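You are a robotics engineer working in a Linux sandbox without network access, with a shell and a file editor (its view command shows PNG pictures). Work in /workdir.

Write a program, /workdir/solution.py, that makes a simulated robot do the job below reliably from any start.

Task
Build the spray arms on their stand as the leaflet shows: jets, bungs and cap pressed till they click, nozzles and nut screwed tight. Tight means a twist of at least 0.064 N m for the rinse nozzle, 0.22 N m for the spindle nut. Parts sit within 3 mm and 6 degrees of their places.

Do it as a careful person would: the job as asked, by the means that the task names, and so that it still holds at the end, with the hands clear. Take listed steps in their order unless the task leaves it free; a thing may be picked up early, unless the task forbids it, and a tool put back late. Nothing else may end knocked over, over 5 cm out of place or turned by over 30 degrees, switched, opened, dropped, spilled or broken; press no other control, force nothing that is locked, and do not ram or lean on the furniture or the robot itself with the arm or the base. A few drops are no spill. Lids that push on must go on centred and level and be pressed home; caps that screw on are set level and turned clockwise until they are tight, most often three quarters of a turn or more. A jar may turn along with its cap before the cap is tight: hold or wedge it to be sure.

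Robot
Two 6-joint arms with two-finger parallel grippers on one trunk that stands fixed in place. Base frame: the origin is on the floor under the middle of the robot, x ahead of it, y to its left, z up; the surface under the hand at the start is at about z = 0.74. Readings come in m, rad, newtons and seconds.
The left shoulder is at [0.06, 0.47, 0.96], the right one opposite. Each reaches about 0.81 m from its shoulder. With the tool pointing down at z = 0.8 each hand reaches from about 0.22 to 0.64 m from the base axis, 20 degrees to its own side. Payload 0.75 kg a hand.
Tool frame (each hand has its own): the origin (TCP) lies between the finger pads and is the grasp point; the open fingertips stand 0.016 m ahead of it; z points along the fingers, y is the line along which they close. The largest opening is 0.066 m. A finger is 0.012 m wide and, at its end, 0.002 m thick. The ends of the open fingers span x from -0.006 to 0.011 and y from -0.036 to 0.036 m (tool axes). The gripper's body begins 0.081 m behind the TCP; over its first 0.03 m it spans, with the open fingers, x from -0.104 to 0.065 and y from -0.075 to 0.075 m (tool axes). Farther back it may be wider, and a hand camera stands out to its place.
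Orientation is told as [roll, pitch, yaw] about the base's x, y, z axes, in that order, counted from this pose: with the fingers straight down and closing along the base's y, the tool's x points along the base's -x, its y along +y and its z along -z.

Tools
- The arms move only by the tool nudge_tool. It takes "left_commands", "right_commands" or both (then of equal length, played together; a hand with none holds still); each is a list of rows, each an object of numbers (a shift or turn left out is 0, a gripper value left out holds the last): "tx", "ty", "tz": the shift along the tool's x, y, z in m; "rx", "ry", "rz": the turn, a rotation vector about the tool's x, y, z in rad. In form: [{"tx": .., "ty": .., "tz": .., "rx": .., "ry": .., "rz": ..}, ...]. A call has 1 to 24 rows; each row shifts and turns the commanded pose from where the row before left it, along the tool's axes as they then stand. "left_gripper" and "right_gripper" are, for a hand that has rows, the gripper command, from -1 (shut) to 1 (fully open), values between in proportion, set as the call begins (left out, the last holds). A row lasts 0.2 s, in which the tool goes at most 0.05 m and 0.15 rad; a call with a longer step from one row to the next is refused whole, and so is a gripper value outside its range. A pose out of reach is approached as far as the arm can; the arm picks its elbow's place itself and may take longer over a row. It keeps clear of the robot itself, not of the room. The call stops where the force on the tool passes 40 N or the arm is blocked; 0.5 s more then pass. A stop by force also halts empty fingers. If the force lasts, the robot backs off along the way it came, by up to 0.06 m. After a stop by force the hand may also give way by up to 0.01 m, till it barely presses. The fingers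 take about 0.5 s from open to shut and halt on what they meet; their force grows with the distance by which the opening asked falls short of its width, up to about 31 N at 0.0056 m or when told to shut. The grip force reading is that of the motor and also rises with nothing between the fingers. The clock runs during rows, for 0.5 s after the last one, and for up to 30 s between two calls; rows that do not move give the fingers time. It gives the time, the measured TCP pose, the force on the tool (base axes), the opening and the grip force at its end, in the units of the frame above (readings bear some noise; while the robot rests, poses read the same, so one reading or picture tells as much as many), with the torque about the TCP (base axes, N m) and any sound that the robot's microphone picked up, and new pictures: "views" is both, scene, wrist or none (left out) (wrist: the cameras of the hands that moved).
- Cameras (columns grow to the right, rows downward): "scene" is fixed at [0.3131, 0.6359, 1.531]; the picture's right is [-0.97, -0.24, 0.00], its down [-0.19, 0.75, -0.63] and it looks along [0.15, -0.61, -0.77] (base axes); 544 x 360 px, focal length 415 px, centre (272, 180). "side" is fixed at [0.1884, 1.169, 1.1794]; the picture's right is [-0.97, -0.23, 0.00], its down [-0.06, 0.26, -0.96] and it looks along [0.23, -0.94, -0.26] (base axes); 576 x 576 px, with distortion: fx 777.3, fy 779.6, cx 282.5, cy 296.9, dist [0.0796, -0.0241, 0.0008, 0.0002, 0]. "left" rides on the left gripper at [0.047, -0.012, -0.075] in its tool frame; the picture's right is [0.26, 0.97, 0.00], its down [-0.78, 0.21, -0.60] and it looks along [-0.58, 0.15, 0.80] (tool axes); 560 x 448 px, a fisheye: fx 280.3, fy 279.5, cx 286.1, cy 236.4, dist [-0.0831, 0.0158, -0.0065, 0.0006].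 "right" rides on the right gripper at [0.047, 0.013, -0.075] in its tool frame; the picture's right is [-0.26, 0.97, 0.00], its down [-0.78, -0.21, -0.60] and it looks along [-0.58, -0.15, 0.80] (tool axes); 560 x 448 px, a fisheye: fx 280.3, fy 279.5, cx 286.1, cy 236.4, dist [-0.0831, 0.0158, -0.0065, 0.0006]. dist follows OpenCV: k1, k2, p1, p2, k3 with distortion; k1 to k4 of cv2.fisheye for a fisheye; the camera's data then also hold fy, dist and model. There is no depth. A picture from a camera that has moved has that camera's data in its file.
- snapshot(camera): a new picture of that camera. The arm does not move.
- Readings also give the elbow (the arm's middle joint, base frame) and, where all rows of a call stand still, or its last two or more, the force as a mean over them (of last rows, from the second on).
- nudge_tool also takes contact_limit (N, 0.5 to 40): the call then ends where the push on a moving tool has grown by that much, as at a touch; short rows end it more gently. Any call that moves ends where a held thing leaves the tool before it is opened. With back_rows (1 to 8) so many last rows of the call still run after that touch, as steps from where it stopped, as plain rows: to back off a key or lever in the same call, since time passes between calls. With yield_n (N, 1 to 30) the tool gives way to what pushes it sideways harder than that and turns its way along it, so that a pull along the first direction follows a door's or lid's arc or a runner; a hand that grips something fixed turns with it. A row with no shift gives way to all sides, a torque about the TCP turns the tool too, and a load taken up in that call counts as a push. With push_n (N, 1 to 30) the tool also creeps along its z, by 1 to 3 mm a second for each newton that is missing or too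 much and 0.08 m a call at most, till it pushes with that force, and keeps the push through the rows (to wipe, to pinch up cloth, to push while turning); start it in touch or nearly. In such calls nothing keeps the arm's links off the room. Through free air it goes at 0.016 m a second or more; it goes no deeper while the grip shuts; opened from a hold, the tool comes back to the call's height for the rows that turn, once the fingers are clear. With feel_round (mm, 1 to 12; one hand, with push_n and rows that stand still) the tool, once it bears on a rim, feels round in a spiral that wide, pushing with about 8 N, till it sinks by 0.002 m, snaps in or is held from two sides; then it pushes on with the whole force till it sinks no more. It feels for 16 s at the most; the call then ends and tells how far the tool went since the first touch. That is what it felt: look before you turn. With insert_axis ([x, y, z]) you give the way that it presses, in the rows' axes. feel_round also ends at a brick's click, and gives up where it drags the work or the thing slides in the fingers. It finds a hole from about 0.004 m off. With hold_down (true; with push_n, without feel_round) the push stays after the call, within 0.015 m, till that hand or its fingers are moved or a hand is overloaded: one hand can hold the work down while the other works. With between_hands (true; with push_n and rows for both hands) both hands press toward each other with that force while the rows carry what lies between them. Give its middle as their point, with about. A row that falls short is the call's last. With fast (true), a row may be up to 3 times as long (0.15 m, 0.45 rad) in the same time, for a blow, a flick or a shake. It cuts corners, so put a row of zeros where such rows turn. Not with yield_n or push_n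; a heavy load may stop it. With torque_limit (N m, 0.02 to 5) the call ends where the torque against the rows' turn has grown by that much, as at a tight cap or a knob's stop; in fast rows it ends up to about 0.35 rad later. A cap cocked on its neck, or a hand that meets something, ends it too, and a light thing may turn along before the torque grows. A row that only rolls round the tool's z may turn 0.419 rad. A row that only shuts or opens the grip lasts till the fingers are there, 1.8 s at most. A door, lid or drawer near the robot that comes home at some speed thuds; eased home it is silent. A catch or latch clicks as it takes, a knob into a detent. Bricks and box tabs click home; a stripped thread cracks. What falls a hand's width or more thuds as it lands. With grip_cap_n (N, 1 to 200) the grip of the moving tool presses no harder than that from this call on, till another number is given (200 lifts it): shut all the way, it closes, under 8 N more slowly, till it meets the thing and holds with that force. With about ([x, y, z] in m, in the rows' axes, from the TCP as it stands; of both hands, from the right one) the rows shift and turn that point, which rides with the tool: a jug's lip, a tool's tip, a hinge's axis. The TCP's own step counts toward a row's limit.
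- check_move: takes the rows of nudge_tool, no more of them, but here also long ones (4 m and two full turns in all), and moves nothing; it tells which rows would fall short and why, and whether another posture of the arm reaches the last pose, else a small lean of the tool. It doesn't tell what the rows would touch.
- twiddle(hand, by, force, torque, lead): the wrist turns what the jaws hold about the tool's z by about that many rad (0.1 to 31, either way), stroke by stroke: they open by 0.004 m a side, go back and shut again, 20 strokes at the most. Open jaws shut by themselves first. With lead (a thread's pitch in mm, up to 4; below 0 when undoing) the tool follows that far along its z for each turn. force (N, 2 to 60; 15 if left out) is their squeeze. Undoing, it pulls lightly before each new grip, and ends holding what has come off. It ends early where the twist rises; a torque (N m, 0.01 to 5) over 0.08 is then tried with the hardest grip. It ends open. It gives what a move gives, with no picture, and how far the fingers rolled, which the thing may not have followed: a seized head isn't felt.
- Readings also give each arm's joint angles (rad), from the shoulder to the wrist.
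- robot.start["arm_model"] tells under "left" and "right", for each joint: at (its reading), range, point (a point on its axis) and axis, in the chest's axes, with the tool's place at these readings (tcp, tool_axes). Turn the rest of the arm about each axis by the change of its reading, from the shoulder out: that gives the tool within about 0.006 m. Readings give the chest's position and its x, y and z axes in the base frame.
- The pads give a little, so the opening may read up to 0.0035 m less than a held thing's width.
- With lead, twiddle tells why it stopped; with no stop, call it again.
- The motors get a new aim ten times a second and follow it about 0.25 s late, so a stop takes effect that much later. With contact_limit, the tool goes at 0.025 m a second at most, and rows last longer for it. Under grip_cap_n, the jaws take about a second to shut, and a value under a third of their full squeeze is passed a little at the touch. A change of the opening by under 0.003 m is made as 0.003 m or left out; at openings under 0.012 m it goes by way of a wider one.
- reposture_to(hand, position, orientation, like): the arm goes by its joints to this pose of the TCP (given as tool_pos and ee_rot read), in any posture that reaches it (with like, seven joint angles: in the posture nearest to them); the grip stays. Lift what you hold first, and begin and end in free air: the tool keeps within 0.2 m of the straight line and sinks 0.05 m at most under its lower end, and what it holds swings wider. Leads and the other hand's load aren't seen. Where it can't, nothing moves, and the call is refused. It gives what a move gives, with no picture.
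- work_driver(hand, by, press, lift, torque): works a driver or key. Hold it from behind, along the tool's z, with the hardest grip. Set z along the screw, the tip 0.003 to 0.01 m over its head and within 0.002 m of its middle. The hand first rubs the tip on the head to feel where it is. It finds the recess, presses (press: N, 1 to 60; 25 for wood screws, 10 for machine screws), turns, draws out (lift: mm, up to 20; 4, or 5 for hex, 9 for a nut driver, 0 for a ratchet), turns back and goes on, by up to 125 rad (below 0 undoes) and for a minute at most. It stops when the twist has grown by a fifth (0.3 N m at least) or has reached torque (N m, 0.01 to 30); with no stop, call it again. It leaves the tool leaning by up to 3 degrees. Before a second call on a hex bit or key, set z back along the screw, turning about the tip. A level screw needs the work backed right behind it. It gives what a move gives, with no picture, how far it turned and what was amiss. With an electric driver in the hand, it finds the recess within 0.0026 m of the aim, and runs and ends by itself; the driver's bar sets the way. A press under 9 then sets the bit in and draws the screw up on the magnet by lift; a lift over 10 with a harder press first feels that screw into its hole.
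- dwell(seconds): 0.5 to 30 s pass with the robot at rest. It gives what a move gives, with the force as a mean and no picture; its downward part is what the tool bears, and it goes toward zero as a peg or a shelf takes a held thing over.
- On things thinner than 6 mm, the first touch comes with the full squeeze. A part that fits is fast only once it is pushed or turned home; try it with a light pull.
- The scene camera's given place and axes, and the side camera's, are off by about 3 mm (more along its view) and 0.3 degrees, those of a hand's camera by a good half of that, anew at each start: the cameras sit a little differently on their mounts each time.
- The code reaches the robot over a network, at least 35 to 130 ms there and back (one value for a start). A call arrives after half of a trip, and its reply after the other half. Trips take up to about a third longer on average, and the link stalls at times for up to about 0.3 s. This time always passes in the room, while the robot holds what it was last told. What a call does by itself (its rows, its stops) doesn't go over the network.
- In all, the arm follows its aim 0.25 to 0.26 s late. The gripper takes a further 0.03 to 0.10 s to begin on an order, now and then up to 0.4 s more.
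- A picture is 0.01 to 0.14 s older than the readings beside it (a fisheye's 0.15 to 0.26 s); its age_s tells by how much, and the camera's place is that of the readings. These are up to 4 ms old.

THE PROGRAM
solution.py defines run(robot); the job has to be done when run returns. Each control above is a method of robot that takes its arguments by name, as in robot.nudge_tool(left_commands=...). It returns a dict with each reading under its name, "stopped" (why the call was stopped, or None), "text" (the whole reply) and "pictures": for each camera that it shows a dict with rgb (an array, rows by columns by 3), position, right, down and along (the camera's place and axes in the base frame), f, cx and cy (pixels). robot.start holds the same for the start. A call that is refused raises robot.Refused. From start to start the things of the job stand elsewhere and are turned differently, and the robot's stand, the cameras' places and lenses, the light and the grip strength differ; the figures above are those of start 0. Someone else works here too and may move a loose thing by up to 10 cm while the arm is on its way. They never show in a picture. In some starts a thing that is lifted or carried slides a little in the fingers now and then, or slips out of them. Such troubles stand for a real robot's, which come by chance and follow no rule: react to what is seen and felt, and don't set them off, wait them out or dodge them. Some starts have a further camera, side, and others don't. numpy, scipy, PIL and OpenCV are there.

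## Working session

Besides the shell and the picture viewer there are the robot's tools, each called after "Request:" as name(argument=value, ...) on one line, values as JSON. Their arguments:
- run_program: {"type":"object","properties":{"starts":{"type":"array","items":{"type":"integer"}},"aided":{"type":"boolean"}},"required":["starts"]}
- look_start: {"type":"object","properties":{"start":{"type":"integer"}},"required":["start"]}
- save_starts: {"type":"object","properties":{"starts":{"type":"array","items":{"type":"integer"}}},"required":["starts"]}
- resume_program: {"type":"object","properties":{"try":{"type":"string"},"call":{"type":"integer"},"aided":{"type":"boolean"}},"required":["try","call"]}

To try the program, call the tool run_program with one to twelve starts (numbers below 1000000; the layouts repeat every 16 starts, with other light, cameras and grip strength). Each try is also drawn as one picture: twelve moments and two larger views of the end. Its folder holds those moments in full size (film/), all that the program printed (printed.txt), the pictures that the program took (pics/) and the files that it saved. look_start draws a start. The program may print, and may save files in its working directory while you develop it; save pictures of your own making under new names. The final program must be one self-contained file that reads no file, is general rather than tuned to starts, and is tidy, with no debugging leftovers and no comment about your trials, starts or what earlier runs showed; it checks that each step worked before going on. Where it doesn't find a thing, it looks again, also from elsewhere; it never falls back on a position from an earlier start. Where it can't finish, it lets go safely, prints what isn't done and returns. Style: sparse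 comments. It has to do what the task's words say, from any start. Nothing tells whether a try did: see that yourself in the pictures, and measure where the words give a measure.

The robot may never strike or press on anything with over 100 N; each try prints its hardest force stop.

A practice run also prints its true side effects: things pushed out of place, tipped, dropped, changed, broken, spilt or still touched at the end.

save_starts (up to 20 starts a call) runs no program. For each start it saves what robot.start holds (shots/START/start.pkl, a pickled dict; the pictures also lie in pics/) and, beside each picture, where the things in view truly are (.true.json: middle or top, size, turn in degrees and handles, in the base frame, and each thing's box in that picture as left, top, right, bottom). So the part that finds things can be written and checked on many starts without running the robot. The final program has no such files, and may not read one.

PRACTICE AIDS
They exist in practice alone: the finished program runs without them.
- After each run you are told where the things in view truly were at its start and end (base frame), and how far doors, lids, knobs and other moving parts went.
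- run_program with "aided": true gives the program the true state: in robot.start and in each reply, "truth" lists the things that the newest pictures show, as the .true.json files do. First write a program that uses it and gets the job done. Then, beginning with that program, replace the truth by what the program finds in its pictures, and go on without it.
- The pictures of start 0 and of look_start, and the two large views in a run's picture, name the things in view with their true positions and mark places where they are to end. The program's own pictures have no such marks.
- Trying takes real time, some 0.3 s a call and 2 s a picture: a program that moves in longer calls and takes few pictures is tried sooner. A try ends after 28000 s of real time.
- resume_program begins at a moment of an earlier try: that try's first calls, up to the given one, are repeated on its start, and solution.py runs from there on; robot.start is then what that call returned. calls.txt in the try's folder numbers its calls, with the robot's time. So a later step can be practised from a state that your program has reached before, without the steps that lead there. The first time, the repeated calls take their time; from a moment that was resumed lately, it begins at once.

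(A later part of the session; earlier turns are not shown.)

```bash
cd /workdir && cat src/a_base.py src/d_chain.py src/e_arm.py
```

```text
"""Builds the spray arm set on its stand, in the order of the leaflet."""
import contextlib
import itertools

import cv2
import numpy as np
from scipy import ndimage
from scipy.optimize import linear_sum_assignment
from scipy.spatial.transform import Rotation

MM = 1e-3
DEG = np.pi / 180
TABLE = 0.74
EX, EY, EZ = np.eye(3)
DOWN = np.diag([-1.0, 1.0, -1.0])
norm = np.linalg.norm
cv2.setNumThreads(1)


class Trouble(Exception):
    """A step did not work out."""


def unit(v):
    return v / (norm(v, axis=-1, keepdims=True) + 1e-12)


def turn(v):
    return cv2.Rodrigues(np.asarray(v, float))[0]


def turn_of(R):
    return Rotation.from_matrix(R).as_rotvec()


def spin(axis, angle):
    """Turns about a coordinate axis, for one angle or an array of them."""
    i, j = (axis + 1) % 3, (axis + 2) % 3
    R = np.zeros(np.shape(angle) + (3, 3))
    R[..., axis, axis] = 1
    R[..., i, i] = R[..., j, j] = np.cos(angle)
    R[..., j, i] = np.sin(angle)
    R[..., i, j] = -R[..., j, i]
    return R


def nearest_turn(M):
    U, _, V = np.linalg.svd(M)
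    return U @ V


def turn_between(a, b):
    c = np.cross(a, b)
    if norm(c) < 1e-9:
        return np.eye(3) if a @ b > 0 else turn(np.pi * unit(np.cross(a, [0.6, 0.8, 0.01])))
    return turn(unit(c) * np.arctan2(norm(c), a @ b))


def frame(p=(0, 0, 0), R=np.eye(3)):
    T = np.zeros(np.broadcast_shapes(np.shape(p)[:-1], R.shape[:-2]) + (4, 4))
    T[..., :3, :3], T[..., :3, 3], T[..., 3, 3] = R, p, 1
    return T


def flat(x, y, z, yaw):
    return frame((x, y, z), spin(2, yaw))


def inv(T):
    return frame(-T[:3, :3].T @ T[:3, 3], T[:3, :3].T)


def apply(T, P):
    return np.asarray(P) @ T[:3, :3].T + T[:3, 3]


def moved(T, d):
    """T shifted by d[:3] and turned by d[3:] about its own origin, in the outer axes."""
    M = T.copy()
    M[:3, 3] += d[:3]
    M[:3, :3] = turn(d[3:]) @ T[:3, :3]
    return M


def raised(T, height):
    return frame(T[..., :3, 3] + EZ * height, T[..., :3, :3])


def gap(A, B):
    return np.r_[A[:3, 3] - B[:3, 3], turn_of(A[:3, :3] @ B[:3, :3].T)]


def heading(v):
    return np.arctan2(v[..., 1], v[..., 0])


def along(a):
    return np.stack([np.cos(a), np.sin(a), np.zeros(np.shape(a))], -1)


def wrap(a, period=2 * np.pi):
    return (a + period / 2) % period - period / 2


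def grid(*axes):
    return [a.ravel() for a in np.meshgrid(*axes, indexing="ij")]


def attitude(yaw, tilt):
    """The tool pointing down and by tilt toward the heading yaw. The fingers close level, across that heading."""
    return spin(2, yaw) @ spin(1, -tilt) @ DOWN


def tool_at(point, R, offset):
    """The tool poses of attitude R that have their point offset at the given point."""
    return frame(point - (R @ np.asarray(offset)[..., None])[..., 0], R)
class Chain:
    """An arm's geometry. Joints: heading, upper arm from upright, elbow, forearm roll, wrist pitch, wrist roll."""

    LOW = np.array([-2.9, -1.5, 0.25, -2.9, 0.14, -2.95])
    HIGH = np.array([2.9, 1.41, 2.8, 2.9, 2.14, 2.95])

    def __init__(self, model, chest):
        point = np.array(model["point"])
        self.shoulder = point[1] + chest
        self.upper, self.fore = norm(point[3] - point[1]), norm(point[5] - point[3])
        self.hand = norm(model["tcp"] - point[5])
        self.used = [i for i, (low, high) in enumerate(model["range"]) if high > low]
        q = self.joints(frame(model["tcp"] + chest, nearest_turn(np.array(model["tool_axes"]).T)))
        self.signs = np.sign((self.links(q)[1] * np.array(model["axis"])[self.used]).sum(1))
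        self.zero = q - self.signs * np.array(model["at"])[self.used]
        self.stops = np.max([self.from_readings(ends) for ends in np.transpose(model["range"])], 0)

    def from_readings(self, angles):
        return self.zero + self.signs * np.array(angles)[self.used]

    def links(self, q):
        R, p, axes, points = np.eye(3), self.shoulder, [], []
        for angle, axis, length in zip(q, (EZ, EY, EY, EZ, EY, EZ), (0, self.upper, self.fore, 0, 0, self.hand)):
            axes.append(R @ axis)
            points.append(p)
            R = R @ turn(axis * angle)
            p = p + R[:, 2] * length
        return frame(p, R), np.array(axes), np.array(points)

    def pose(self, q):
        return self.links(q)[0]

    def jacobian(self, q, at=None):
        T, axes, points = self.links(q)
        return np.vstack([np.cross(axes, (T[:3, 3] if at is None else at) - points).T, axes.T])

    def joints(self, T):
        """The joint positions for one pose or an array of them. A pose that is too far off is drawn in."""
        d = T[..., :3, 3] - self.hand * T[..., :3, 2] - self.shoulder
        cosine = ((d * d).sum(-1) - self.upper ** 2 - self.fore ** 2) / (2 * self.upper * self.fore)
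        bend = np.maximum(np.arccos(np.clip(cosine, -1, 1)), self.LOW[2])
        lift = np.arctan2(norm(d[..., :2], axis=-1), d[..., 2])
        lift = lift - np.arctan2(self.fore * np.sin(bend), self.upper + self.fore * np.cos(bend))
        M = spin(1, -lift - bend) @ spin(2, -heading(d)) @ T[..., :3, :3]
        return np.stack([heading(d), lift, bend, heading(M[..., 2]), np.arccos(np.clip(M[..., 2, 2], -1, 1)),
                         np.arctan2(M[..., 2, 1], -M[..., 2, 0])], -1)

    def slack(self, q):
        return np.minimum(q - self.LOW, self.HIGH - q).min(-1)
class Arm:
    """Moves a hand to true poses, allowing for the calibration and for the joints' friction."""

    BAND = np.array([3.0, 3.5, 7.7, 3.6, 5.2, 4.1]) * 1e-3
    RUN_UP = np.array([3.0, 0, 0, 4.0, -6.0, 5.0]) * 1e-3
    SAG = np.array([0, 0.0395, 0.030, 0.06, 0.06, 0])
    STIFFNESS = np.array([68.0, 270.0, 220.0, 60.0, 130.0, 12.0])

    def __init__(self, robot, side):
        self.robot, self.side = robot, side
        self.chain = Chain(robot.start["arm_model"][side], np.array(robot.start["chest position"]))
        self.offsets, self.trim = np.zeros(6), np.eye(4)
        self.take(robot.start)
        picture = robot.start["pictures"][side]
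        self.mount = inv(self.reading) @ camera_pose(picture)
        self.aim, self.asked, self.weight, self.sounds, self.gain = self.q, self.opening, 0.0, "", np.ones(3, np.float32)

    def take(self, reply):
        side, self.reply = self.side, reply
        self.reading = frame(reply[side + "_tool_pos"],
                             Rotation.from_euler("xyz", reply[side + "_ee_rot"]).as_matrix() @ DOWN)
        q = self.chain.from_readings(reply[side + "_joint angles"])
        J = self.chain.jacobian(q)
        noise = np.diag([0.25] * 3 + [1.2] * 3) ** 2
        self.q = q + J.T @ np.linalg.solve(J @ J.T + noise, gap(self.reading, self.chain.pose(q)))
        self.opening, self.force = reply[side + "_grip_width"], norm(reply[side + "_contact_force"])

    def pose_at(self, q):
        return self.chain.pose(q + self.offsets) @ self.trim

    @property
    def pose(self):
        return self.pose_at(self.q)

    @property
    def holding(self):
        return self.opening > self.asked + 1.2 * MM

    def eye(self):
        eye = Eye(self.reply["pictures"][self.side], self.pose @ self.mount)
        eye.arm, eye.q, eye.opening = self, self.q, self.opening
        eye.mask(self.fingers(self.opening))
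        return eye

    def fingers(self, opening):
        return [apply(inv(self.mount), (piece + EY * opening / 2) * (1, side, 1)) for side in (-1, 1) for piece in FINGER]

    def joints(self, T):
        return self.chain.joints(T @ inv(self.trim)) - self.offsets

    def give(self, q, force, point=(0, 0, 0)):
        """How far the joints' aims have to lead for a point of the tool to push with this force."""
        return force @ self.chain.jacobian(q, apply(self.chain.pose(q), point))[:3] / self.STIFFNESS

    def friction(self, q):
        """The middle and the half width of the band of leads within which the joints stay at rest."""
        T = self.chain.pose(q)
        lead = self.SAG * self.chain.jacobian(q, T[:3, 3] - 0.12 * T[:3, 2])[2]
        if self.weight:
            lead = lead + self.give(q, EZ * self.weight)
        return lead, self.BAND + np.abs(lead) * (0, 0.6, 0, 0, 0, 0)

    def lead(self, q):
        return self.friction(q)[0]

    def sync(self):
        """Makes the commanded pose a known one again, without moving."""
        self.aim = self.q + self.lead(self.q)
        T = self.chain.pose(self.aim)
        with contextlib.suppress(self.robot.Refused):
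            self.take(self.robot.reposture_to(
                hand=self.side, position=T[:3, 3].tolist(), like=list(self.reply[self.side + "_joint angles"]),
                orientation=Rotation.from_matrix(T[:3, :3] @ DOWN).as_euler("xyz").tolist()))

    def send(self, aims, opening=None, look=False, **more):
        """Plays the joint aims, one to a row."""
        if opening is not None:
            self.asked = opening
            more[self.side + "_gripper"] = float(np.clip(opening / (33 * MM) - 1, -1, 1))
        rows, last = [], self.chain.pose(self.aim)
        for q in aims:
            T = self.chain.pose(q)
            step = inv(last) @ T
            rows.append(dict(zip(("tx", "ty", "tz", "rx", "ry", "rz"),
                                 np.r_[step[:3, 3], turn_of(step[:3, :3])].tolist())))
            last = T
        for first in range(0, len(rows), 24):
            views = {"views": "wrist"} if look and first + 24 >= len(rows) else {}
            self.take(self.robot.nudge_tool(**{self.side + "_commands": rows[first:first + 24]}, **more, **views))
            self.sounds += str(self.reply.get("heard") or "")
            stopped = self.reply["stopped"] or ("out of reach" in self.reply["text"] and "out of reach")
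            if stopped:
                self.sync()
                raise Trouble(f"the {self.side} arm fell short: {stopped}")
        self.aim = aims[-1]

    def follow(self, path, rest=0, learn=True, push=0.0, **more):
        """Goes through the joint positions. Each aim leads by the dead band on the side that the joint moves to.

        The commanded pose drifts; learn corrects the idea of it by the miss, and suits moves that end in free air.
        """
        aims, last = [], self.q
        lead, band = self.friction(self.q)
        lean = np.clip((self.aim - self.q - lead) / band, -1, 1)
        for q in path:
            lean = np.clip(lean + (q - last) / 0.0005, -1, 1)
            lead, band = self.friction(q)
            aims.append(q + lead + lean * band + (self.give(q, -EZ * push) if push else 0))
            last = q
        self.send(split(self.chain, self.aim, aims, 2.9 if more.get("fast") else 1) + aims[-1:] * rest, **more)
        if learn:
            self.aim = self.aim - 0.6 * np.clip(path[-1] - self.q, -0.015, 0.015)

    def line(self, goal, speed=0.03, start=None):
        path = [self.q if start is None else start]
        first = self.pose_at(path[0])
        d = gap(goal, first)
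        for s in eased(max(norm(d[:3]), 0.25 * norm(d[3:])), speed):
            path.append(path[-1] + wrap(self.joints(moved(first, d * s)) - path[-1]))
        return list(np.clip(path[1:], self.chain.LOW - 0.08, self.chain.stops - 0.03))

    def arc(self, goal, speed=0.044, start=None):
        start = self.q if start is None else start
        d = self.joints(goal) - start
        size = max(norm(goal[:3, 3] - self.pose_at(start)[:3, 3]), 0.33 * np.abs(d[:5]).max(), 0.25 * abs(d[5]))
        return [start + d * s for s in eased(size, speed)]

    def sinking(self, q, point):
        """The rates at which the three big joints lower a point of the tool. The wrist, which sticks, stays at rest."""
        return np.r_[np.linalg.solve(self.chain.jacobian(q, apply(self.chain.pose(q), point))[:3, :3], -EZ), 0, 0, 0]

    def settle(self, goal, point, tolerance, tries=4, **more):
        """Comes down to the pose, anew till a point of the tool is within a level and an upright tolerance."""
        q = self.line(goal)[-1]
        back = self.sinking(q, point) * 8 * MM + self.RUN_UP
        blocked, miss = 0, apply(goal, point) - apply(self.pose, point)
        for _ in range(tries):
            if blocked > 1 or (norm(miss[:2]) < tolerance[0] and abs(miss[2]) < tolerance[1]):
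                break
            self.follow(self.line(self.pose_at(q - back), 0.01) + [q - back * share for share in (1, 0.5, 0.15, 0)], **more)
            miss = apply(goal, point) - apply(self.pose, point)
            blocked = blocked + 1 if miss[2] < -4.5 * MM else 0
        if norm(miss[:2]) > 6 * MM or miss[2] < -2.7 * tolerance[1]:
            raise Trouble(f"something is in the {self.side} hand's way")

    def sink(self, point, depth):
        """Lowers a point of the tool. The joints that are to rest get the middles of their bands, lest they creep."""
        aim = self.q + self.lead(self.q)
        aim[1:3] = self.aim[1:3]
        self.lead_to(aim + self.sinking(self.q, point) * depth, (0.5, 0.8, 1))

    def work_in(self, point, force):
        """Bears down on a point of the tool, and rocks it."""
        q = self.q + self.sinking(self.q, point) * 2 * MM
        sways = ((0, 0), (0, 1), (1, 1), (1, -1), (-1, -1), (-1, 1), (0, 1), (0, -0.1))
        self.follow([q + (0.004 * a, 0, 0, 0, 0.006 * b, 0) for a, b in sways], learn=False, push=force)

    def lead_to(self, aim, shares):
        self.send(split(self.chain, self.aim, [self.aim + (aim - self.aim) * share for share in shares]))

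    def feel_down(self):
        """Feels round for the opening under what is held."""
        with contextlib.suppress(Trouble):
            self.send([self.aim] * 2, push_n=8, feel_round=3, insert_axis=(-self.pose[2, :3]).tolist())
        self.sync()

    def twist(self):
        """The torque with which the wrist turns clockwise."""
        return (self.aim[5] - self.q[5] - self.BAND[5]) * self.STIFFNESS[5]

    def grip(self, opening):
        with contextlib.suppress(Trouble):
            self.send([self.aim], opening)


def camera_pose(picture):
    return frame(picture["position"], nearest_turn(np.array([picture["right"], picture["down"], picture["along"]]).T))


def eased(length, speed):
    """Shares of a way, one to a row, that slow down toward its end."""
    left, step = [0.0], max(0.2 * speed, min(speed, 1.5 * MM))
    while left[-1] + 1.3 * step < length:
        left.append(left[-1] + step)
        step = min(2.5 * step, speed)
    return [1 - d / max(length, 1e-9) for d in left[::-1]]


def split(chain, start, aims, scale=1):
    """The aims, with more of them put in where a step is too long for one row."""
    out = []
    for q in aims:
        d = gap(chain.pose(q), chain.pose(start))
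        n = int(max(norm(d[:3]) / 0.045, norm(d[3:]) / 0.135, np.abs(q - start).max() / 0.2) / scale) + 1
        out += [start + (q - start) * (k + 1) / n for k in range(n)]
        start = q
    return out
```

```bash
cd /workdir && cat src/i_world.py; sed -n 1,193p src/f_models.py | grep -n "class Goal" ; grep -n "lean" src/f_models.py src/i_world.py
```

```text
class Goal:
    """A part's place on the stand: on the spindle, or in a hole of the bar that is its carrier."""

    def __init__(self, kind, z, yaw=0.0, x=0, carrier=None):
        self.kind, self.carrier = kind, carrier
        self.local = flat(x * MM, 0, z * MM, yaw)
        self.entry = kind.stem if carrier else SPINDLE - z * MM
        # a push far beyond the cradle tips the bar
        self.lean = 0.035 * np.sign(x) * (abs(x) > 130)
        self.filled, self.clicked, self.done, self.proud, self.wound, self.tries = False, False, False, 0.0, 0.0, 0

    def fill(self):
        self.filled, self.clicked, self.proud, self.wound, self.tries = True, False, self.kind.loose, 0.0, 0

    def hear(self, sounds):
        """Notes whether the part has clicked in, or has popped out again."""
        if "snap" in sounds or "pop" in sounds:
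            self.clicked = sounds.rfind("snap") > sounds.rfind("pop")
            self.proud = 0.0 if self.clicked else self.kind.loose


def leaflet():
    wide, narrow = Goal(WIDE, 32), Goal(NARROW, 70, np.pi / 2)
    return [[Goal(RING, 24)], [wide],
            [Goal(JET, 10, x=k * x, carrier=wide) for x in (40, 72, 104) for k in (-1, 1)],
            [Goal(BUNG, 10, x=k * 136, carrier=wide) for k in (-1, 1)],
            [Goal(SPACER, 50)], [narrow],
            [Goal(NOZZLE, 6, x=k * x, carrier=narrow) for x in (58, 118) for k in (-1, 1)],
            [Goal(RING, 84)], [Goal(NUT, 92)], [Goal(CAP, 111)]]


def hand_balls(opening, held=None):
    """Balls (x, y, z, radius in the tool's frame) that enclose the fingers, the gripper's body and what is held."""
    finger = [(x, side * (y + opening / 2 / MM), z, r) for side in (-1, 1) for z, y, r, xs in (
        (14.6, 1.1, 1.1, (-0.5, 3.4, 7.3)), (10, 2.4, 2.3, (-1.5, 3.3, 8)), (3, 4.4, 3.5, (-3, 2.5, 8)),
        (-6, 7, 5, (-5, 1.5, 8)), (-18, 9, 9, (-7, 0.5, 8)), (-34, 13, 12, (-12, -1, 11)),
        (-52, 13.5, 13, (-17, -1, 15)), (-70, 13.5, 13, (-17, -1, 15))) for x in xs]
    body = [(x, y, -91, 14) for x in np.linspace(-96, 57, 8) for y in np.linspace(-67, 67, 7)]
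    balls = np.array(finger + body + [(47, -12, -80, 14), (47, 12, -80, 14), (0, 0, -150, 60), (0, 0, -200, 60)]) * MM
    if held:
        kind = held.kind
        xs = np.linspace(-0.5, 0.5, 15 if kind.length else 1) * kind.length
        centres = apply(held.T, np.outer(xs, EX) + EZ * kind.height / 2)
        balls = np.vstack([balls, np.c_[centres, 0.55 * max(kind.width, kind.height) + 0.1 * np.abs(xs)]])
    return balls


class World:
    """What is known of the table and the things on it."""

    CELL = 4 * MM
    XS, YS = np.arange(0.1, 0.95, CELL), np.arange(-0.75, 0.75, CELL)

    def __init__(self):
        self.stand, self.trays, self.loose, self.phantoms, self.mishaps = None, [], [], [], []
        self.steps = leaflet()
        self.goals = [goal for step in self.steps for goal in step]
        self.inland = self.leeway = np.ones((len(self.XS), len(self.YS)), np.float32)

    def pose(self, goal):
        return (self.pose(goal.carrier) if goal.carrier else self.stand.T) @ goal.local

    def seated(self, goal):
        return Thing(goal.kind, raised(self.pose(goal), goal.proud))

    def columns(self, without=None):
        things = [self.stand] + self.trays + [self.seated(g) for g in self.goals if g.filled] + self.loose
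        return np.vstack([np.zeros((0, 7))] + [t.columns() for t in things if t and t is not without])

    def floor(self, P, kind=None):
        """The height of the table, tray or plate, or of a ring's peg."""
        columns = np.vstack([thing.columns() for thing in [self.stand] + self.trays])
        broad = (columns[:, 4] > 50 * MM) | ((columns[:, 5] == 13 * MM) & (kind is RING))
        return np.where(beside(columns[broad], P) < 0, columns[broad, 6], TABLE).max(-1)

    def lookup(self, chart, P):
        i, j = (np.clip(np.round((P[..., k] - v[0]) / self.CELL), 0, len(v) - 1).astype(int)
                for k, v in enumerate((self.XS, self.YS)))
        return chart[i, j]

    def map_table(self, eyes):
        """Charts how far each spot lies from the end of the bare table, and from what stands on its far side."""
        P = sheet(self.XS, self.YS, TABLE)
        (wood,), seen = chart(eyes, P, ["wood"])
        ours = beside(np.vstack([t.columns()[:1] for t in [self.stand] + self.trays]), P).min(-1) < 8 * MM
        other = ndimage.binary_opening(np.pad(((wood < 0.55) | (seen < 0.003)) & ~ours, 6, "edge"), np.ones((11, 11)))
        other = other[6:-6, 6:-6]
        tall = other & (P[..., 0] > 0.58) & (np.abs(P[..., 1]) < 0.4) | (P[..., 0] > 0.9) | (P[..., 1] < -0.64)
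        self.inland, self.leeway = ((ndimage.distance_transform_edt(~m) - ndimage.distance_transform_edt(m)) * self.CELL
                                    for m in (other, tall))

    def clearance(self, T, balls, without=None):
        """The least gap between the balls, at each of the tool poses, and anything else."""
        C = (balls[:, :3] @ T[:, :3, :3].transpose(0, 2, 1) + T[:, None, :3, 3] + EZ * 2 * MM).astype(np.float32)
        radius, height = np.broadcast_to(np.float32(balls[:, 3]), C.shape[:2]), C[..., 2] - TABLE
        trunk = np.minimum(outside(C[..., 0] - 0.19, C[..., 2] - 0.875), C[..., 0] - 0.157)
        gaps = np.minimum(np.minimum(height, trunk), self.lookup(self.leeway, C) + 0.3 * height + 10 * MM) - radius
        columns = self.columns(without)
        for column in columns[beside(columns, T[:, :3, 3]).min(0, initial=1) < 0.25]:
            near = C[..., 2] - radius < column[6] + 25 * MM
            P = C[near]
            gaps[near] = np.minimum(gaps[near], outside(beside(column[None], P)[:, 0], P[:, 2] - column[6]) - radius[near])
        return gaps.min(1)

    def dislike(self, T):
        """How much each of the tool poses resembles those in which something went wrong."""
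        return sum((norm(T[:, :2, 3] - bad[:2, 3], axis=1) < 0.02) * np.exp(8 * ((T * bad)[:, :3, :3].sum((1, 2)) - 3))
                   for bad in self.mishaps[-6:])

    def caution(self, T):
        """How often something went wrong near each of the tool poses."""
        return sum(norm(T[:, :2, 3] - bad[:2, 3], axis=1) < 0.04 for bad in self.mishaps[-6:])

    def shade(self, eye):
        """Masks the fingers, and all that stands higher than a loose part."""
        solids = eye.arm.fingers(eye.opening)
        for x, y, yaw, a, b, r, top in self.columns():
            cuts = np.linspace(-a - r, a + r, int(a / (15 * MM)) + 2) if top > TABLE + 33 * MM else []
            for ends in zip(cuts, cuts[1:]):
                corners = np.stack(grid(ends, (-b - r, b + r), (TABLE + 25 * MM, top)), 1)
                C = apply(inv(eye.T) @ flat(x, y, 0, yaw), corners)
                solids += [C] * int(C[:, 2].min() > 5 * MM)
        eye.mask(solids)

    def fit_stand(self, eye, T, shift, sway=1.0, covers=(), without=None):
        """Fits the stand, with what is built on it, near the pose T. It may be off by shift, the camera by sway.

        The fit's frames are the poses of the stand and the bars as the arm finds them in its present posture.
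        """
        filled = [g for g in self.goals if g.filled and g is not without]
        bars = [g for g in filled if g.kind.length]
        shapes = [kind.shape.with_parts((g.kind.shape, g.local[:3, 3] + EZ * g.proud) for g in filled
                                        if g.carrier is carrier and g not in bars)
                  for carrier, kind in [(None, STAND)] + [(g, g.kind) for g in bars]]

        def pose(x, k):
            S = inv(moved(eye.T, x[:6])) @ T @ flat(x[6], x[7], 0, x[8])
            return S @ bars[k - 1].local @ flat(*x[5 + 4 * k:9 + 4 * k]) if k else S

        def others(x, k):
            return [(shape, pose(x, i)) for i, shape in enumerate(shapes) if i != k]

        sights = [Sight(eye, shape, lambda x, k=k: pose(x, k), lambda x, k=k: others(x, k) + list(covers))
                  for k, shape in enumerate(shapes)]
        spread = [2 * MM * sway] * 3 + [0.008 * sway] * 3 + [shift, shift, 6 * shift]
        fit = Fit(sights, spread + [0.5 * MM, 0.5 * MM, 1.2 * MM, 0.012] * len(bars)).search().refine()
        fit.T = T @ flat(fit.x[6], fit.x[7], 0, fit.x[8])
        fit.frames = {carrier: eye.T @ pose(fit.x, k) for k, carrier in enumerate([None] + bars)}
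        fit.covers = others(fit.x, None)
        return fit

    def find_stand(self, eye, sway=1.0):
        """Its pose anywhere in the picture, turned the way nearest to how it last stood."""
        last = heading(self.stand.T[:3, 0]) if self.stand else 0.0
        fits = [self.fit_stand(eye, flat(*T[:3, 3], last + wrap(heading(T[:3, 0]) + k * np.pi / 2 - last, np.pi)),
                               5 * MM, sway) for T in plate_places([eye], STAND, 3) for k in (0, 1)]
        fit = max(fits, key=lambda fit: fit.share * (fit.count > 100))
        return Thing(STAND, fit.T) if fit.share > 0.62 and fit.count > 100 else None

    def find_trays(self, eyes):
        def collars(views, kind, T):
            fit = fit_in(views, kind, T, (MM, MM, MM, 0.002, 0.002, 0.005), 600)
            return np.concatenate([s.hit[s.weight == 0.6] for s in fit.sights] + [[0]]).mean(), kind, fit.T

        found = []
        for T in plate_places(eyes, TRAY, 5):
            views = best_views(eyes, T[:3, 3], 3)
            rim = fit_in(views, TRAY, T, (4 * MM, 4 * MM, 2 * MM, 0.005, 0.005, 0.03))
            if rim.share > 0.72 and rim.count > 130 and all(norm(rim.T[:3, 3] - f[0][2][:3, 3]) > 0.15 for f in found):
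                found.append([max((collars(views, kind, rim.T @ frame(R=spin(2, a))) for a in (0, np.pi)),
                                  key=lambda c: c[0]) for kind in TRAYS])
            if len(found) == 2:
                break
        best = max(([f[k] for f, k in zip(found, order)] for order in ((0, 1), (1, 0))), key=lambda c: sum(t[0] for t in c))
        if len(best) >= len(self.trays):
            self.trays = [Thing(kind, flat(*T[:2, 3], TABLE, heading(T[:3, 0]))) for _, kind, T in best]

    def find_bar(self, eyes, kind):
        fits = [fit_in(best_views(eyes, T[:3, 3], 3), kind, raised(T, self.floor(T[:3, 3]) - TABLE),
                       (4 * MM, 4 * MM, 2 * MM, 0.02, 0.02, 0.03)) for T in plate_places(eyes, kind, 3)]
        fit = max(fits, key=lambda fit: fit.share * (fit.count > 150))
        return [Thing(kind, fit.T)] if fit.share > 0.75 and fit.count > 150 else []

    def find_round(self, eyes, kind, P, like, count):
        """Up to so many more parts of the kind on the sheet P; the doubtful ones come last."""
        allowed, found = (self.lookup(self.inland, P) > 5 * MM) & (np.abs(P[..., 1]) < 0.58), []
        for column in self.columns():
            if column[6] > TABLE + 17.5 * MM:
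                allowed &= beside(column[None], np.float32(P))[..., 0] > 2 * MM
        charts = [lambda z=z: circle_scores(eyes, P + EZ * z * MM, kind) for z in {SPACER: [7], RING: [5, -5]}.get(kind, [])]
        for score in (make() for make in charts + [lambda: blob_scores(like, kind.width / 2 / (P[1, 0, 0] - P[0, 0, 0]))]):
            for p in peaks(score * allowed, 7, count + 4):
                sure = [part for _, part in found if part.trust]
                views = best_views(eyes, P[p], 3)
                if len(sure) == count:
                    return sure
                if score[p] < 0.15 or not views or any(
                        norm((P[p] - t.middle)[:2]) < 0.45 * t.kind.width for t in sure + self.mistakes(kind)):
                    continue
                fit = identify(views, kind, P[p], self.floor(P[p], kind))
                part = Thing(kind, fit.T, int(credible(fit, kind))).rested()
                rivals = [t for _, t in found] + [t for t in self.loose if t.kind is kind]
                if ((credible(fit, kind, 0.15) or fit.cover > 0.3)
                        and all(norm(part.middle - t.middle) > 0.7 * kind.width for t in rivals)):
                    found.append((fit.score + part.trust, part))
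        return [part for _, part in sorted(found, key=lambda f: -f[0])][:count]

    def mistakes(self, kind):
        return [thing for thing in self.phantoms if thing.kind is kind]

    def wanted(self, kind):
        return sum(g.kind is kind and not g.filled for g in self.goals)

    def find_parts(self, eyes):
        """Lists the loose parts anew."""
        self.loose = []
        for eye in eyes:
            self.shade(eye)
        for kind in (WIDE, NARROW):
            self.loose += self.find_bar(eyes, kind) if self.wanted(kind) else []
        P = sheet(np.arange(0.2, 0.8, 1.5 * MM), np.arange(-0.58, 0.58, 1.5 * MM), TABLE + 14 * MM)
        kinds = [kind for kind in (JET, NOZZLE, CAP, NUT, BUNG, RING, SPACER) if self.wanted(kind)]
        for kind, like in zip(kinds, chart(eyes, P, [kind.colour for kind in kinds])[0]):
            self.loose += self.find_round(eyes, kind, P, like, self.wanted(kind))

    def find_again(self, eyes, part):
        """Replaces a loose part by what the pictures show at or near its place."""
        kind, (x, y, _) = part.kind, part.middle
        self.loose.remove(part)
        for eye in eyes:
            self.shade(eye)
        if kind.length:
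            found = self.find_bar(eyes, kind)
        else:
            found = self.confirm(eyes, part)
            if not found:
                steps = np.arange(-0.13, 0.13, 1.5 * MM)
                P = sheet(x + steps, y + steps, TABLE + 14 * MM)
                for near in self.find_round(eyes, kind, P, chart(eyes, P, [kind.colour])[0][0], 1):
                    found = [near] if near.trust else self.confirm(eyes, near)
        self.loose += [Thing(kind, t.T, 2) for t in found]
        self.phantoms += [] if found else [part]

    def confirm(self, eyes, part):
        kind, point = part.kind, part.middle
        fit = identify(eyes, kind, point, self.floor(point, kind), part.T[:3, 2])
        if fit.share < 0.72:
            fit = max(fit, identify(eyes, kind, point, self.floor(point), leaning=True), key=lambda fit: fit.score)
        seen = Thing(kind, fit.T).rested()
        alone = all(norm(seen.middle - other.middle) > 0.4 * (kind.width + other.kind.width) for other in self.loose
                    if other.trust and not other.kind.length)
        return [seen] if credible(fit, kind, 0.08) and alone else []


def credible(fit, kind, mercy=0.0):
    return fit.count > 25 and fit.share > 0.68 - mercy and fit.cover > (-0.4 if kind is SPACER else 0.15) - 2 * mercy
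src/i_world.py:9:        self.lean = 0.035 * np.sign(x) * (abs(x) > 130)
src/i_world.py:248:            fit = max(fit, identify(eyes, kind, point, self.floor(point), leaning=True), key=lambda fit: fit.score)
```

```bash
cd /workdir && cat src/f_models.py; cat exp/dbg.py; cat p1.py
```

```text
SPINDLE, SPINDLE_STEP = 121 * MM, 91.3 * MM


def finger_shape():
    s = Shape()
    for a, b, step, weight in (((-0.5, 0, 15.7), (7.2, 0, 15.7), 0.8, 1.5),
                               ((-2.42, 0.19, 13), (-23.4, 6, -45), 2, 1),
                               ((8.59, 3.01, 13.5), (16.89, 21, -28), 2, 1),
                               ((1.74, 1.95, -8), (-26.95, 6.16, -45), 3, 0.3),
                               ((2.99, 2.56, -8), (7.62, 4.54, -30), 3, 0.5)):
        s.line(np.array(a) * MM, np.array(b) * MM, step * MM, weight)
    return s


def stand_shape():
    """The low cradles lie on the x axis, the high ones on the y axis."""
    s = Shape()
    half, top = 110 * MM, 6 * MM
    corners = np.array([(1, 1, 0), (-1, 1, 0), (-1, -1, 0), (1, -1, 0), (1, 1, 0)]) * half
    s.path(corners + EZ * top, step=5 * MM)
    s.path(corners, step=5 * MM, weight=0.4)
    s.box(corners[2], corners[0] + EZ * top)
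    s.column((0, 0), (half, half), 0, top)
    for u, v, wide, outer, inner, seat, ear in ((EX, EY, 21.3, 21.7, 17.4, 30, 39.7), (EY, EX, 15.4, 15.9, 11.2, 68, 77.8)):
        for end in (-1, 1):
            def at(a, b, z):
                return (end * u * (89.25 + 5.85 * a) + v * b + EZ * z) * MM
            s.box(at(-1, -wide, 6), at(1, wide, seat))
            s.column(at(0, 0, 0), at(1, outer, 0) - at(0, 0, 0), 0, ear * MM)
            for k in (-1, 1):
                s.box(at(-1, k * wide, seat), at(1, k * (inner + wide) / 2, (seat + ear) / 2))
                for b, z, weight in ((outer, ear, 1), (inner, seat, 1), (wide, 6, 0.5)):
                    s.line(at(-1, k * b, z), at(1, k * b, z), 3 * MM, weight)
                s.line(at(k, -inner, seat), at(k, inner, seat))
                s.line(at(k, -wide, 6), at(k, wide, 6), weight=0.5)
                for a in (-1, 1):
                    s.path([at(a, k * wide, 6), at(a, k * wide, seat), at(a, k * outer, ear), at(a, k * inner, seat)])
    s.drum(21.6 * MM, top, 21.6 * MM, 18.5 * MM, n=3, weight=0.5)
    s.drum(19.2 * MM, 18.5 * MM, 19.2 * MM, 22.4 * MM, n=0)
    s.drum(5.85 * MM, 22.4 * MM, 5.85 * MM, 91.3 * MM, n=16, weight=0.5)
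    s.drum(4.9 * MM, 91.3 * MM, 4.9 * MM, 119.8 * MM, n=8, weight=0.5)
    for r, z, n, weight in ((21.6, 6, 24, 0.5), (21.6, 18.5, 24, 0.5), (19.2, 22.5, 36, 1), (5.85, 91.3, 12, 0.5),
                            (3.9, 120.7, 12, 1)):
        s.circle(r * MM, z * MM, n=n, weight=weight)
    s.column((0, 0), (0, 0), 21.6 * MM, 23 * MM)
    s.column((0, 0), (0, 0), 8 * MM, SPINDLE)
    return s


def lathe(profile, marks=(), faint=()):
    """A round thing from its outline (radius, height in mm) and further circles that show on it."""
    s = Shape()
    outline = np.array(profile) * MM
    for (r0, z0), (r1, z1) in zip(outline, outline[1:]):
        if z1 > z0:
            s.drum(r0, z0, r1, z1, n=int((z1 - z0) / (1.8 * MM)))
    for k, (r, z) in enumerate(list(profile) + list(marks)):
        s.circle(r * MM, z * MM, n=int(np.clip(3 * r, 10, 32)), weight=0.25 if k in faint else 1.0)
    return s


def bar(length, width, height, holes):
    s = Shape()
    x, y, h = length / 2 * MM, width / 2 * MM, height * MM
    corners = np.array([(x, y, 0), (-x, y, 0), (-x, -y, 0), (x, -y, 0), (x, y, 0)])
    s.box(corners[2], corners[0] + EZ * h)
    s.column((0, 0), (x, y), 0, h)
    s.path(corners + EZ * h, step=5 * MM)
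    s.path(corners, step=5 * MM, weight=0.3)
    s.circle(6.3 * MM, h, n=16)
    for at, r in holes:
        for end in (-1, 1):
            s.circle(r * MM, h, (end * at * MM, 0), n=14)
    return s


def tray(collars, pegs=()):
    s = Shape()
    x, y, r, z = 163 * MM, 99.7 * MM, 13 * MM, 4.5 * MM
    for k, (u, v) in enumerate(((1, 1), (-1, 1), (-1, -1), (1, -1))):
        s.circle(r, z, (u * (x - r), v * (y - r)), 4, arc=(k * np.pi / 2, (k + 1) * np.pi / 2))
    s.box((-x, -y, 0), (x, y, 4 * MM))
    s.column((0, 0), (x, y), 0, 4 * MM)
    for k in (-1, 1):
        s.line((r - x, k * y, z), (x - r, k * y, z), 7 * MM)
        s.line((k * x, r - y, z), (k * x, y - r, z), 7 * MM)
        s.column((0, k * y), (x, 0), 3 * MM, 11 * MM)
        s.column((k * x, 0), (0, y), 3 * MM, 11 * MM)
    for a, b, outer, inner in np.reshape(collars, (-1, 4)) * MM:
        s.drum(outer, 4 * MM, outer, 13 * MM, (a, b), 0)
        s.column((a, b), (0, 0), outer, 13 * MM)
        s.circle(outer, 13 * MM, (a, b), 14, 0.6)
        s.circle(inner, 13 * MM, (a, b), 10, 0.6)
        s.circle(outer, 4 * MM, (a, b), 14, 0.3)
    for at in np.reshape(pegs, (-1, 2)) * MM:
        s.column(at, (0, 0), 13 * MM, 11 * MM)
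        s.column(at, (0, 0), 5 * MM, 17 * MM)
    return s


class Kind:
    """A kind of thing, with sizes in mm and its frame in the middle of its underside.

    It is gripped at the height hold, and sits higher by loose until it is pressed till it clicks (N) or screwed tight (N m).
    """

    def __init__(self, name, colour, shape, width, height, length=0, hold=0, stem=0, bore=0, squeeze=10, loose=0, pitch=0,
                 weight=0, click=0, tight=0):
        self.name, self.colour, self.shape, self.weight, self.click, self.tight = name, colour, shape, weight, click, tight
        self.width, self.height, self.length, self.hold, self.stem, self.bore, self.squeeze, self.loose, self.pitch = (
            v * MM for v in (width, height, length, hold, stem, bore, squeeze, loose, pitch))
        self.middle = frame(EZ * self.height / 2)


def plug(tip, stem, head, crown, marks=()):
    return lathe([(tip, 0), (stem, 2.4), (stem, 8), (head, 8), (head, 19), (crown, 21)], marks, [1])


JET = Kind("jet", "blue", plug(2.8, 4.1, 7.45, 5.5, [(2.4, 21)]), 15, 21, hold=15.5, stem=8, loose=1.4, click=20)
BUNG = Kind("bung", "black", plug(4.5, 5.8, 10.9, 9), 22, 21, hold=15.5, stem=8, loose=3, click=14)
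NOZZLE = Kind("nozzle", "brass", plug(2.6, 3.9, 9.45, 7.5, [(1, 21)]), 19, 21, hold=15.5, stem=8, loose=2.8, pitch=1,
              tight=0.064)
RING = Kind("ring", "white", lathe([(16, 0), (16, 8)], [(6.4, 8), (6.4, 0)]), 32, 8, hold=4, bore=12.8)
SPACER = Kind("spacer", "grey", lathe([(10.6, 0), (10.6, 20)], [(6.8, 20)], [0]), 21.5, 20, hold=10, bore=13.6)
NUT = Kind("nut", "black", lathe([(14, 0), (14, 4), (17.3, 4), (17.3, 15.3), (16.3, 16)], [(5.5, 16)], [0, 1, 3]), 35, 16,
           hold=10, loose=9.5, pitch=1.6, tight=0.22)
CAP = Kind("cap", "red", lathe([(8.8, 0), (8.8, 8.4), (9, 12.4), (7, 14.4), (3, 15.8)], (), [3, 4]), 18, 16, hold=6.5,
           squeeze=3.6, loose=1, click=11)
WIDE = Kind("wide arm", (-1, 0, 1), bar(300, 32.3, 18, [(40, 4.3), (72, 4.3), (104, 4.3), (136, 6.1)]), 32, 18, 300,
            hold=8, weight=4.6)
NARROW = Kind("narrow arm", (-1, 0, 1), bar(264, 20.2, 14, [(58, 4.1), (118, 4.1)]), 20, 14, 264, hold=6.5, weight=2)
STAND = Kind("stand", (-1, 0, 0.8), stand_shape(), 220, 6, 220)
TRAY = Kind("tray", (1, -1.4, 0), tray([]), 200, 4, 326)
TRAYS = (Kind("tray", None, tray([(x, y, 8.6, 4.7) for x in (-75, -25, 25) for y in (-59.5, -14.5)]
                                 + [(80, y, 10.5, 6.6) for y in (-59.5, -14.5)]), 200, 4, 326),
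         Kind("tray", None, tray([(x, y, 8.1, 4.5) for x in (-100, -55) for y in (60, 12)], [(0, 64), (0, 10)]), 200, 4, 326))


class Thing:
    """A thing and its pose. trust is 0 where that is a guess, 1 where it was seen from afar and 2 from close by."""

    def __init__(self, kind, T, trust=1):
        self.kind, self.T, self.trust = kind, T, trust

    @property
    def middle(self):
        return apply(self.T, EZ * self.kind.height / 2)

    @property
    def lying(self):
        return abs(self.T[2, 2]) < 0.6

    @property
    def bottom(self):
        return apply(self.T, self.kind.shape.points)[:, 2].min()

    @property
    def level_axis(self):
        """Its axis as it would be on a level floor."""
        return along(heading(self.T[:3, 2])) if self.lying else EZ * np.sign(self.T[2, 2])

    def rested(self):
        """The same thing, set level if it nearly is."""
        R = turn_between(self.T[:3, 2], self.level_axis)
        if norm(turn_of(R)) > 0.1:
            return self
        return Thing(self.kind, frame(self.middle, R @ self.T[:3, :3]) @ inv(self.kind.middle), self.trust)

    def columns(self):
        """Rows of x, y, heading, half length, half width, rounding and top."""
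        kind, (x, y, z) = self.kind, self.middle
        if kind.length:
            rows = np.array(kind.shape.columns)
            rows[:, :2] = apply(self.T, rows[:, :3])[:, :2]
            rows[:, 2] = heading(self.T[:3, 0])
            rows[:, 6] += self.T[2, 3] + abs(self.T[2, 0]) * kind.length / 2
            return rows
        r, h = kind.width / 2, kind.height / 2
        if self.lying:
            return np.array([(x, y, heading(self.T[:3, 2]), h - 3 * MM, r - 3 * MM, 3 * MM, z + r)])
        return np.array([(x, y, 0, 0, 0, r, z + h)])


def beside(columns, P):
    """The level distance of each point from each column, negative inside."""
    x, y, yaw, a, b, r, _ = columns.T.astype(P.dtype)
    dx, dy = P[..., :1] - x, P[..., 1:2] - y
    u, v = np.abs(dx * np.cos(yaw) + dy * np.sin(yaw)) - a, np.abs(dy * np.cos(yaw) - dx * np.sin(yaw)) - b
    return outside(u, v) - r


def outside(u, v):
    return np.sqrt(np.maximum(u, 0) ** 2 + np.maximum(v, 0) ** 2) + np.minimum(np.maximum(u, v), 0)
import pickle,time,sys,os,traceback,functools
np.set_printoptions(precision=1,suppress=True,linewidth=250)
class D: calls=0; depth=0; job=None; t=0; quiet=0; n=0; truth=[]; log=None; pic=0
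def say(*a): _print('  '*D.depth+' '.join(map(str,a)),file=D.log,flush=True)
def names():
    g=globals(); out={id(v):k for k,v in g.items() if isinstance(v,Kind) or (isinstance(v,type) and v.__module__==Kind.__module__)}
    out.update({id(t):'TRAYS[%d]'%i for i,t in enumerate(TRAYS)}); return out
class Pk(pickle.Pickler):
    def persistent_id(s,o):
        if o is D.robot: return 'D.robot'
        if isinstance(o,dict) and 'rgb' in o: return 'None'
        return s.names.get(id(o))
class Un(pickle.Unpickler):
    def persistent_load(s,k): return eval(k)
def dump(o,f):
    with open(f,'wb') as h: p=Pk(h); p.names=names(); p.dump(o)
def tiltof(T): return round(np.arcsin(np.clip(-T[2,0],-1,1))/DEG)
def nice(v):
    if isinstance(v,Arm): return v.side[0].upper()
    if isinstance(v,Goal): return 'goal %s x%d z%d'%(v.kind.name,v.local[0,3]*1e3,v.local[2,3]*1e3)
    if isinstance(v,Thing): return '%s(%.0f,%.0f,%.0f t%.0f h%.0f tr%d)'%(v.kind.name,*v.middle*1e3,np.arccos(np.clip(v.T[2,2],-1,1))/DEG,heading(v.T[:3,2 if v.lying else 0])/DEG,v.trust)
    if isinstance(v,Station): return nice(v.thing)
    if isinstance(v,Kind): return v.name
    if isinstance(v,np.ndarray) and v.shape==(4,4): return '[%.0f,%.0f,%.0f y%.0f t%d]'%(*v[:3,3]*1e3,heading(v[:3,1])/DEG-90,tiltof(v))
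    if isinstance(v,(list,tuple)): return '['+','.join(map(nice,v[:8]))+']' if len(v)<9 else '[%d]'%len(v)
    if isinstance(v,(Eye,Fit,World)): return ''
    if isinstance(v,np.ndarray): return str(v*1e3)
    if isinstance(v,float): return '%.3g'%v
    return str(v)
def traced(owner,name,after=None,quiet=False):
    f=getattr(owner,name) if owner else globals()[name]
    @functools.wraps(f)
    def g(*a,**k):
        say('%s %s  @%d %.0fs'%(name,' '.join(nice(v) for v in a[bool(owner):]),D.calls,D.t)); D.depth+=1; D.quiet+=quiet
        try:
            r=f(*a,**k)
            if after: after(r,*a)
            return r
        except Exception as e:
            if not hasattr(e,'told'): e.told=1; say('!!',type(e).__name__,str(e)[:300])
            raise
        finally: D.depth-=1; D.quiet-=quiet
    if owner: setattr(owner,name,g)
    else: globals()[name]=g
def overlay(fit,name):
    eye=fit.sights[0].eye; pts=[]
    for g in fit.sights:
        if g.eye is eye and hasattr(g,'hit') and len(g.hit)==len(g.P) and len(g.P): pts+=list(zip(g.pixels(fit.x),g.hit))
    if not pts: return
    U=np.array([p[0] for p in pts]); lo=np.maximum(U.min(0)-25,0).astype(int); hi=np.minimum(U.max(0)+25,eye.size).astype(int); s=min(400/max(hi-lo),4)
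    im=cv2.resize(eye.tone[lo[1]:hi[1],lo[0]:hi[0],::-1],None,fx=s,fy=s,interpolation=cv2.INTER_CUBIC)
    for uv,hit in pts: cv2.circle(im,tuple(np.round((uv-lo+.5)*s*4-2).astype(int).tolist()),4,(0,230,0) if hit else (0,0,255),-1,cv2.LINE_AA,2)
    cv2.imwrite(name,im)
_refine=Fit.refine
def refine(s,*a):
    _refine(s,*a)
    if not D.quiet:
        f=sys._getframe(1); who=f.f_code.co_name
        if who in('fit_in','fitted'): who=f.f_back.f_code.co_name
        D.pic+=1; say('fit#%d %s %.2f %d'%(D.pic,who,s.share,s.count),s.x[:(9 if who=='fit_stand' else 6)]*1e3,(s.x[9:]*1e3 if who=='fit_stand' and len(s.x)>9 else ''))
        if s.share<.68 or who=='behold': overlay(s,'f%03d_%s.jpg'%(D.pic,who))
    return s
Fit.refine=refine
def spy(robot):
    class Spy:
        Refused=robot.Refused; start=robot.start
        def __getattr__(s,name):
            def call(**k):
                D.calls+=1; r=getattr(robot,name)(**k); D.t=r.get('time',D.t)
                if r.get('truth'): D.truth=r['truth']
                if r.get('heard') or r.get('stopped'): say('heard',r.get('heard'),'stopped',str(r.get('stopped'))[:160],'@%d'%D.calls)
                extra=[l for l in r['text'].split('\n') if 'short' in l or 'reach' in l]
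                if extra: say('text',extra[0][:200])
                return r
            return call
    return Spy()
def truth_near(kind,p,r=.02):
    return [(np.round(np.array(t['centre'])*1e3,1).tolist(),t['tilt'],t['yaw']) for t in D.truth if kind.name.split()[0] in t['name'] and norm(np.array(t['centre'][:2])-p[:2])<r]
def hand(a): r=a.reply; return 'w%.1f g%.0f F%s'%(a.opening*1e3,r[a.side+'_grip_force'],np.round(r[a.side+'_contact_force']))
_twist=Arm.twist
def twist(a):
    t=_twist(a); say('twist %.3f'%t,hand(a),(apply(a.pose,PAD)-D.point)*1e3); return t
Arm.twist=twist
_settle=Arm.settle
def settle(a,goal,point,*k,**kw):
    D.point=apply(goal,point); D.track=[]; D.tp=point; first=(D.point-apply(a.pose,point))*1e3; 
    try: _settle(a,goal,point,*k,**kw)
    finally: say('settle',*(D.track or [first,'ok'])); D.track=None
Arm.settle=settle
_follow=Arm.follow
def follow(a,*k,**kw):
    _follow(a,*k,**kw)
    if D.track is not None: D.track.append((D.point-apply(a.pose,D.tp))*1e3)
Arm.follow=follow; D.track=None; D.seat=None
_sink=Arm.sink
def sink(a,point,depth):
    _sink(a,point,depth)
    if D.seat is not None: say('sunk',apply(inv(D.seat)@a.pose,point)*1e3)
Arm.sink=sink
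_work=Arm.work_in
def work_in(a,point,f):
    _work(a,point,f)
    if D.seat is not None: say('worked',apply(inv(D.seat)@a.pose,point)*1e3)
Arm.work_in=work_in
_insert=Job.insert
def insert(j,a,g,seat,f):
    D.seat=seat
    try: return _insert(j,a,g,seat,f)
    finally: D.seat=None
Job.insert=insert
_lead_to=Arm.lead_to
def lead_to(a,*k):
    p=apply(a.pose,PAD); _lead_to(a,*k); say('lead',(apply(a.pose,PAD)-p)*1e3,hand(a))
Arm.lead_to=lead_to
_grip=Arm.grip
def grip(a,o,*k,**kw): _grip(a,o,*k,**kw); say('grip %.1f'%(o*1e3),hand(a))
Arm.grip=grip
def parts(r,j,*a): say('stand',nice(j.world.stand),'trays',nice(j.world.trays)); say(' '.join(nice(t) for t in j.world.loose))
traced(Hands,'survey',parts,True); traced(Hands,'search',parts,True)
traced(Hands,'inspect',lambda r,j,p:say('->',nice(j.world.loose[-1:]),'lost' if p in j.world.phantoms else ''),True)
traced(Hands,'seek_stand',lambda r,j,*a:say('->',nice(j.world.stand)),True)
traced(Hands,'pick',lambda r,j,a,s,g:say('->',r,nice(a.pose),'cost %.1f'%s.cost[j.arms.index(a),g]))
traced(Hands,'set_down'); traced(Hands,'recover')
traced(Job,'haul',lambda r,j:say('->',nice(j.world.stand),'strain %.1f'%strain(j.world,j.arms,j.world.stand.T))); traced(Job,'pull'); traced(Job,'place'); traced(Job,'press_again'); traced(Job,'screw'); traced(Arm,'feel_down')
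traced(Job,'insert',lambda r,j,a,g,seat,f:say('->',r,apply(inv(seat)@a.pose,j.held.T[:3,3])*1e3,nice(a.pose),hand(a)))
traced(Job,'examine',lambda r,j,a,g:say('=> filled',g.filled,'done',g.done,'proud %.1f'%(g.proud*1e3),truth_near(g.kind,j.world.seated(g).middle)))
traced(None,'best_stroke',lambda r,*a:say('->',nice(r)))
traced(None,'best_haul',lambda r,*a:say('->',nice(r)))
_attempt=Job.attempt
def attempt(j,action,*a):
    if D.t>2800: raise RuntimeError('time cap')
    D.n+=1; dump((j,D.calls,D.pic),'s%03d.pkl'%D.n); say('--- s%03d call %d t %.0f cpu %.0f'%(D.n,D.calls,D.t,time.process_time())); return _attempt(j,action,*a)
Job.attempt=attempt
_print=print
def print(*a,**k):
    if k or not isinstance(a[0],Exception): _print(*a,**k)
RESUME=None
def run(robot):
    D.log=open('log.txt','w'); D.robot=spy(robot)
    try:
        if RESUME:
            job,D.calls,D.pic=Un(open('/workdir/runs/%s/s%03d.pkl'%RESUME,'rb')).load(); D.n=RESUME[1]-1
            job.survey=lambda:None
            if RESUME[1]>2: job.haul=lambda:None
            Job.survey,Job.haul=job.__dict__.pop('survey') and (lambda s:None),(lambda s:None) if job.__dict__.pop('haul',0) else Job.haul
        else: job=Job(D.robot)
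        if RESUME and RESUME[1]>2: job.first_heading=0
        job.build(); job.attempt(job.park)
        undone=[g.kind.name for g in job.world.goals if not g.done]; say('END',undone,D.t); print('undone',undone,'t %.0f'%D.t)
    except Exception:
        say(traceback.format_exc()); print(traceback.format_exc()[-600:])
from dev import *
KINDS={k.name:k for k in(JET,BUNG,NOZZLE,RING,SPACER,NUT,CAP,WIDE,NARROW)}
def world(n):
    arms,eyes,scene,stand,trays,last,tr=cached(n); w=World(); w.stand=Thing(STAND,stand.T); w.trays=[Thing(TRAYS[int(t.T[1,3]<0)],t.T) for t in trays]
    loose,w.inland,w.leeway=pickle.load(open(f'v/w{n}.pkl','rb')); w.loose=[Thing(KINDS[k],T).rested() for k,T in loose]
    return w,arms
def show(S): return '(%d,%d,%d)'%(S[0,3]*1e3,S[1,3]*1e3,heading(S[:3,0])/DEG)
def tiltof(T): return round(np.arcsin(np.clip(-T[2,0],-1,1))/DEG)
def hauls(w,arms):
    s=show(w.stand.T)+' %.1f'%strain(w,arms,w.stand.T)
    h0=heading(w.stand.T[:3,0])
    for k in range(4):
        h=best_haul(w,arms,h0)
        if not h: break
        a,T0,T1=h; w.stand.T=T1@inv(T0)@w.stand.T; s+=' -%s%d-> %s %.1f'%(a.side[0],tiltof(T0),show(w.stand.T),strain(w,arms,w.stand.T))
    return s
if __name__=='__main__':
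  for n in map(int,sys.argv[1:]):
    w,arms=world(n); t0=time.time(); print(n,hauls(w,arms),'%.1fs'%(time.time()-t0),flush=True)
    t0=time.time(); out=[]
    for step in w.steps:
        kind=step[0].kind; s=kind.name[:3]+':'
        for k in range(14):
            goals=[g for g in step if not g.filled]; parts=[p for p in w.loose if p.kind is kind]
            if not goals or not parts: break
            m=next_move(w,arms,parts,goals)
            if not m: s+=' STUCK'; break
            a,st,grip,dest=m; i=arms.index(a); w.loose.remove(st.thing); T=st.tools[st.choice[i,grip]]
            tag=' %s%s%d/%.1f'%(a.side[0],'L' if st.thing.lying else 'F' if st.thing.T[2,2]<0 else '',tiltof(T),st.cost[i,grip])+('e' if grip>=72 else '')
            if isinstance(dest,Goal):
                e=Station(w,arms,Thing(kind,w.pose(dest)),dest.entry+.012); dest.filled=True; s+=tag+'>%d/%.1f'%(tiltof(e.tools[e.choice[i,grip]]),e.cost[i,grip])
                if kind.pitch:
                    b,t,y0,y1=best_stroke(w,arms,w.seated(dest),a); s+='[%s t%d %.1f]'%(b.side[0],round(t/DEG),y0-y1)
            else:
                w.loose.append(dest.thing); s+=tag+'>%s(%d,%d)'%('L' if dest.thing.lying else 'U',*dest.thing.middle[:2]*1e3)
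        out.append(s)
    print('    '+' '.join(out),'%.0fs'%(time.time()-t0),flush=True)
```

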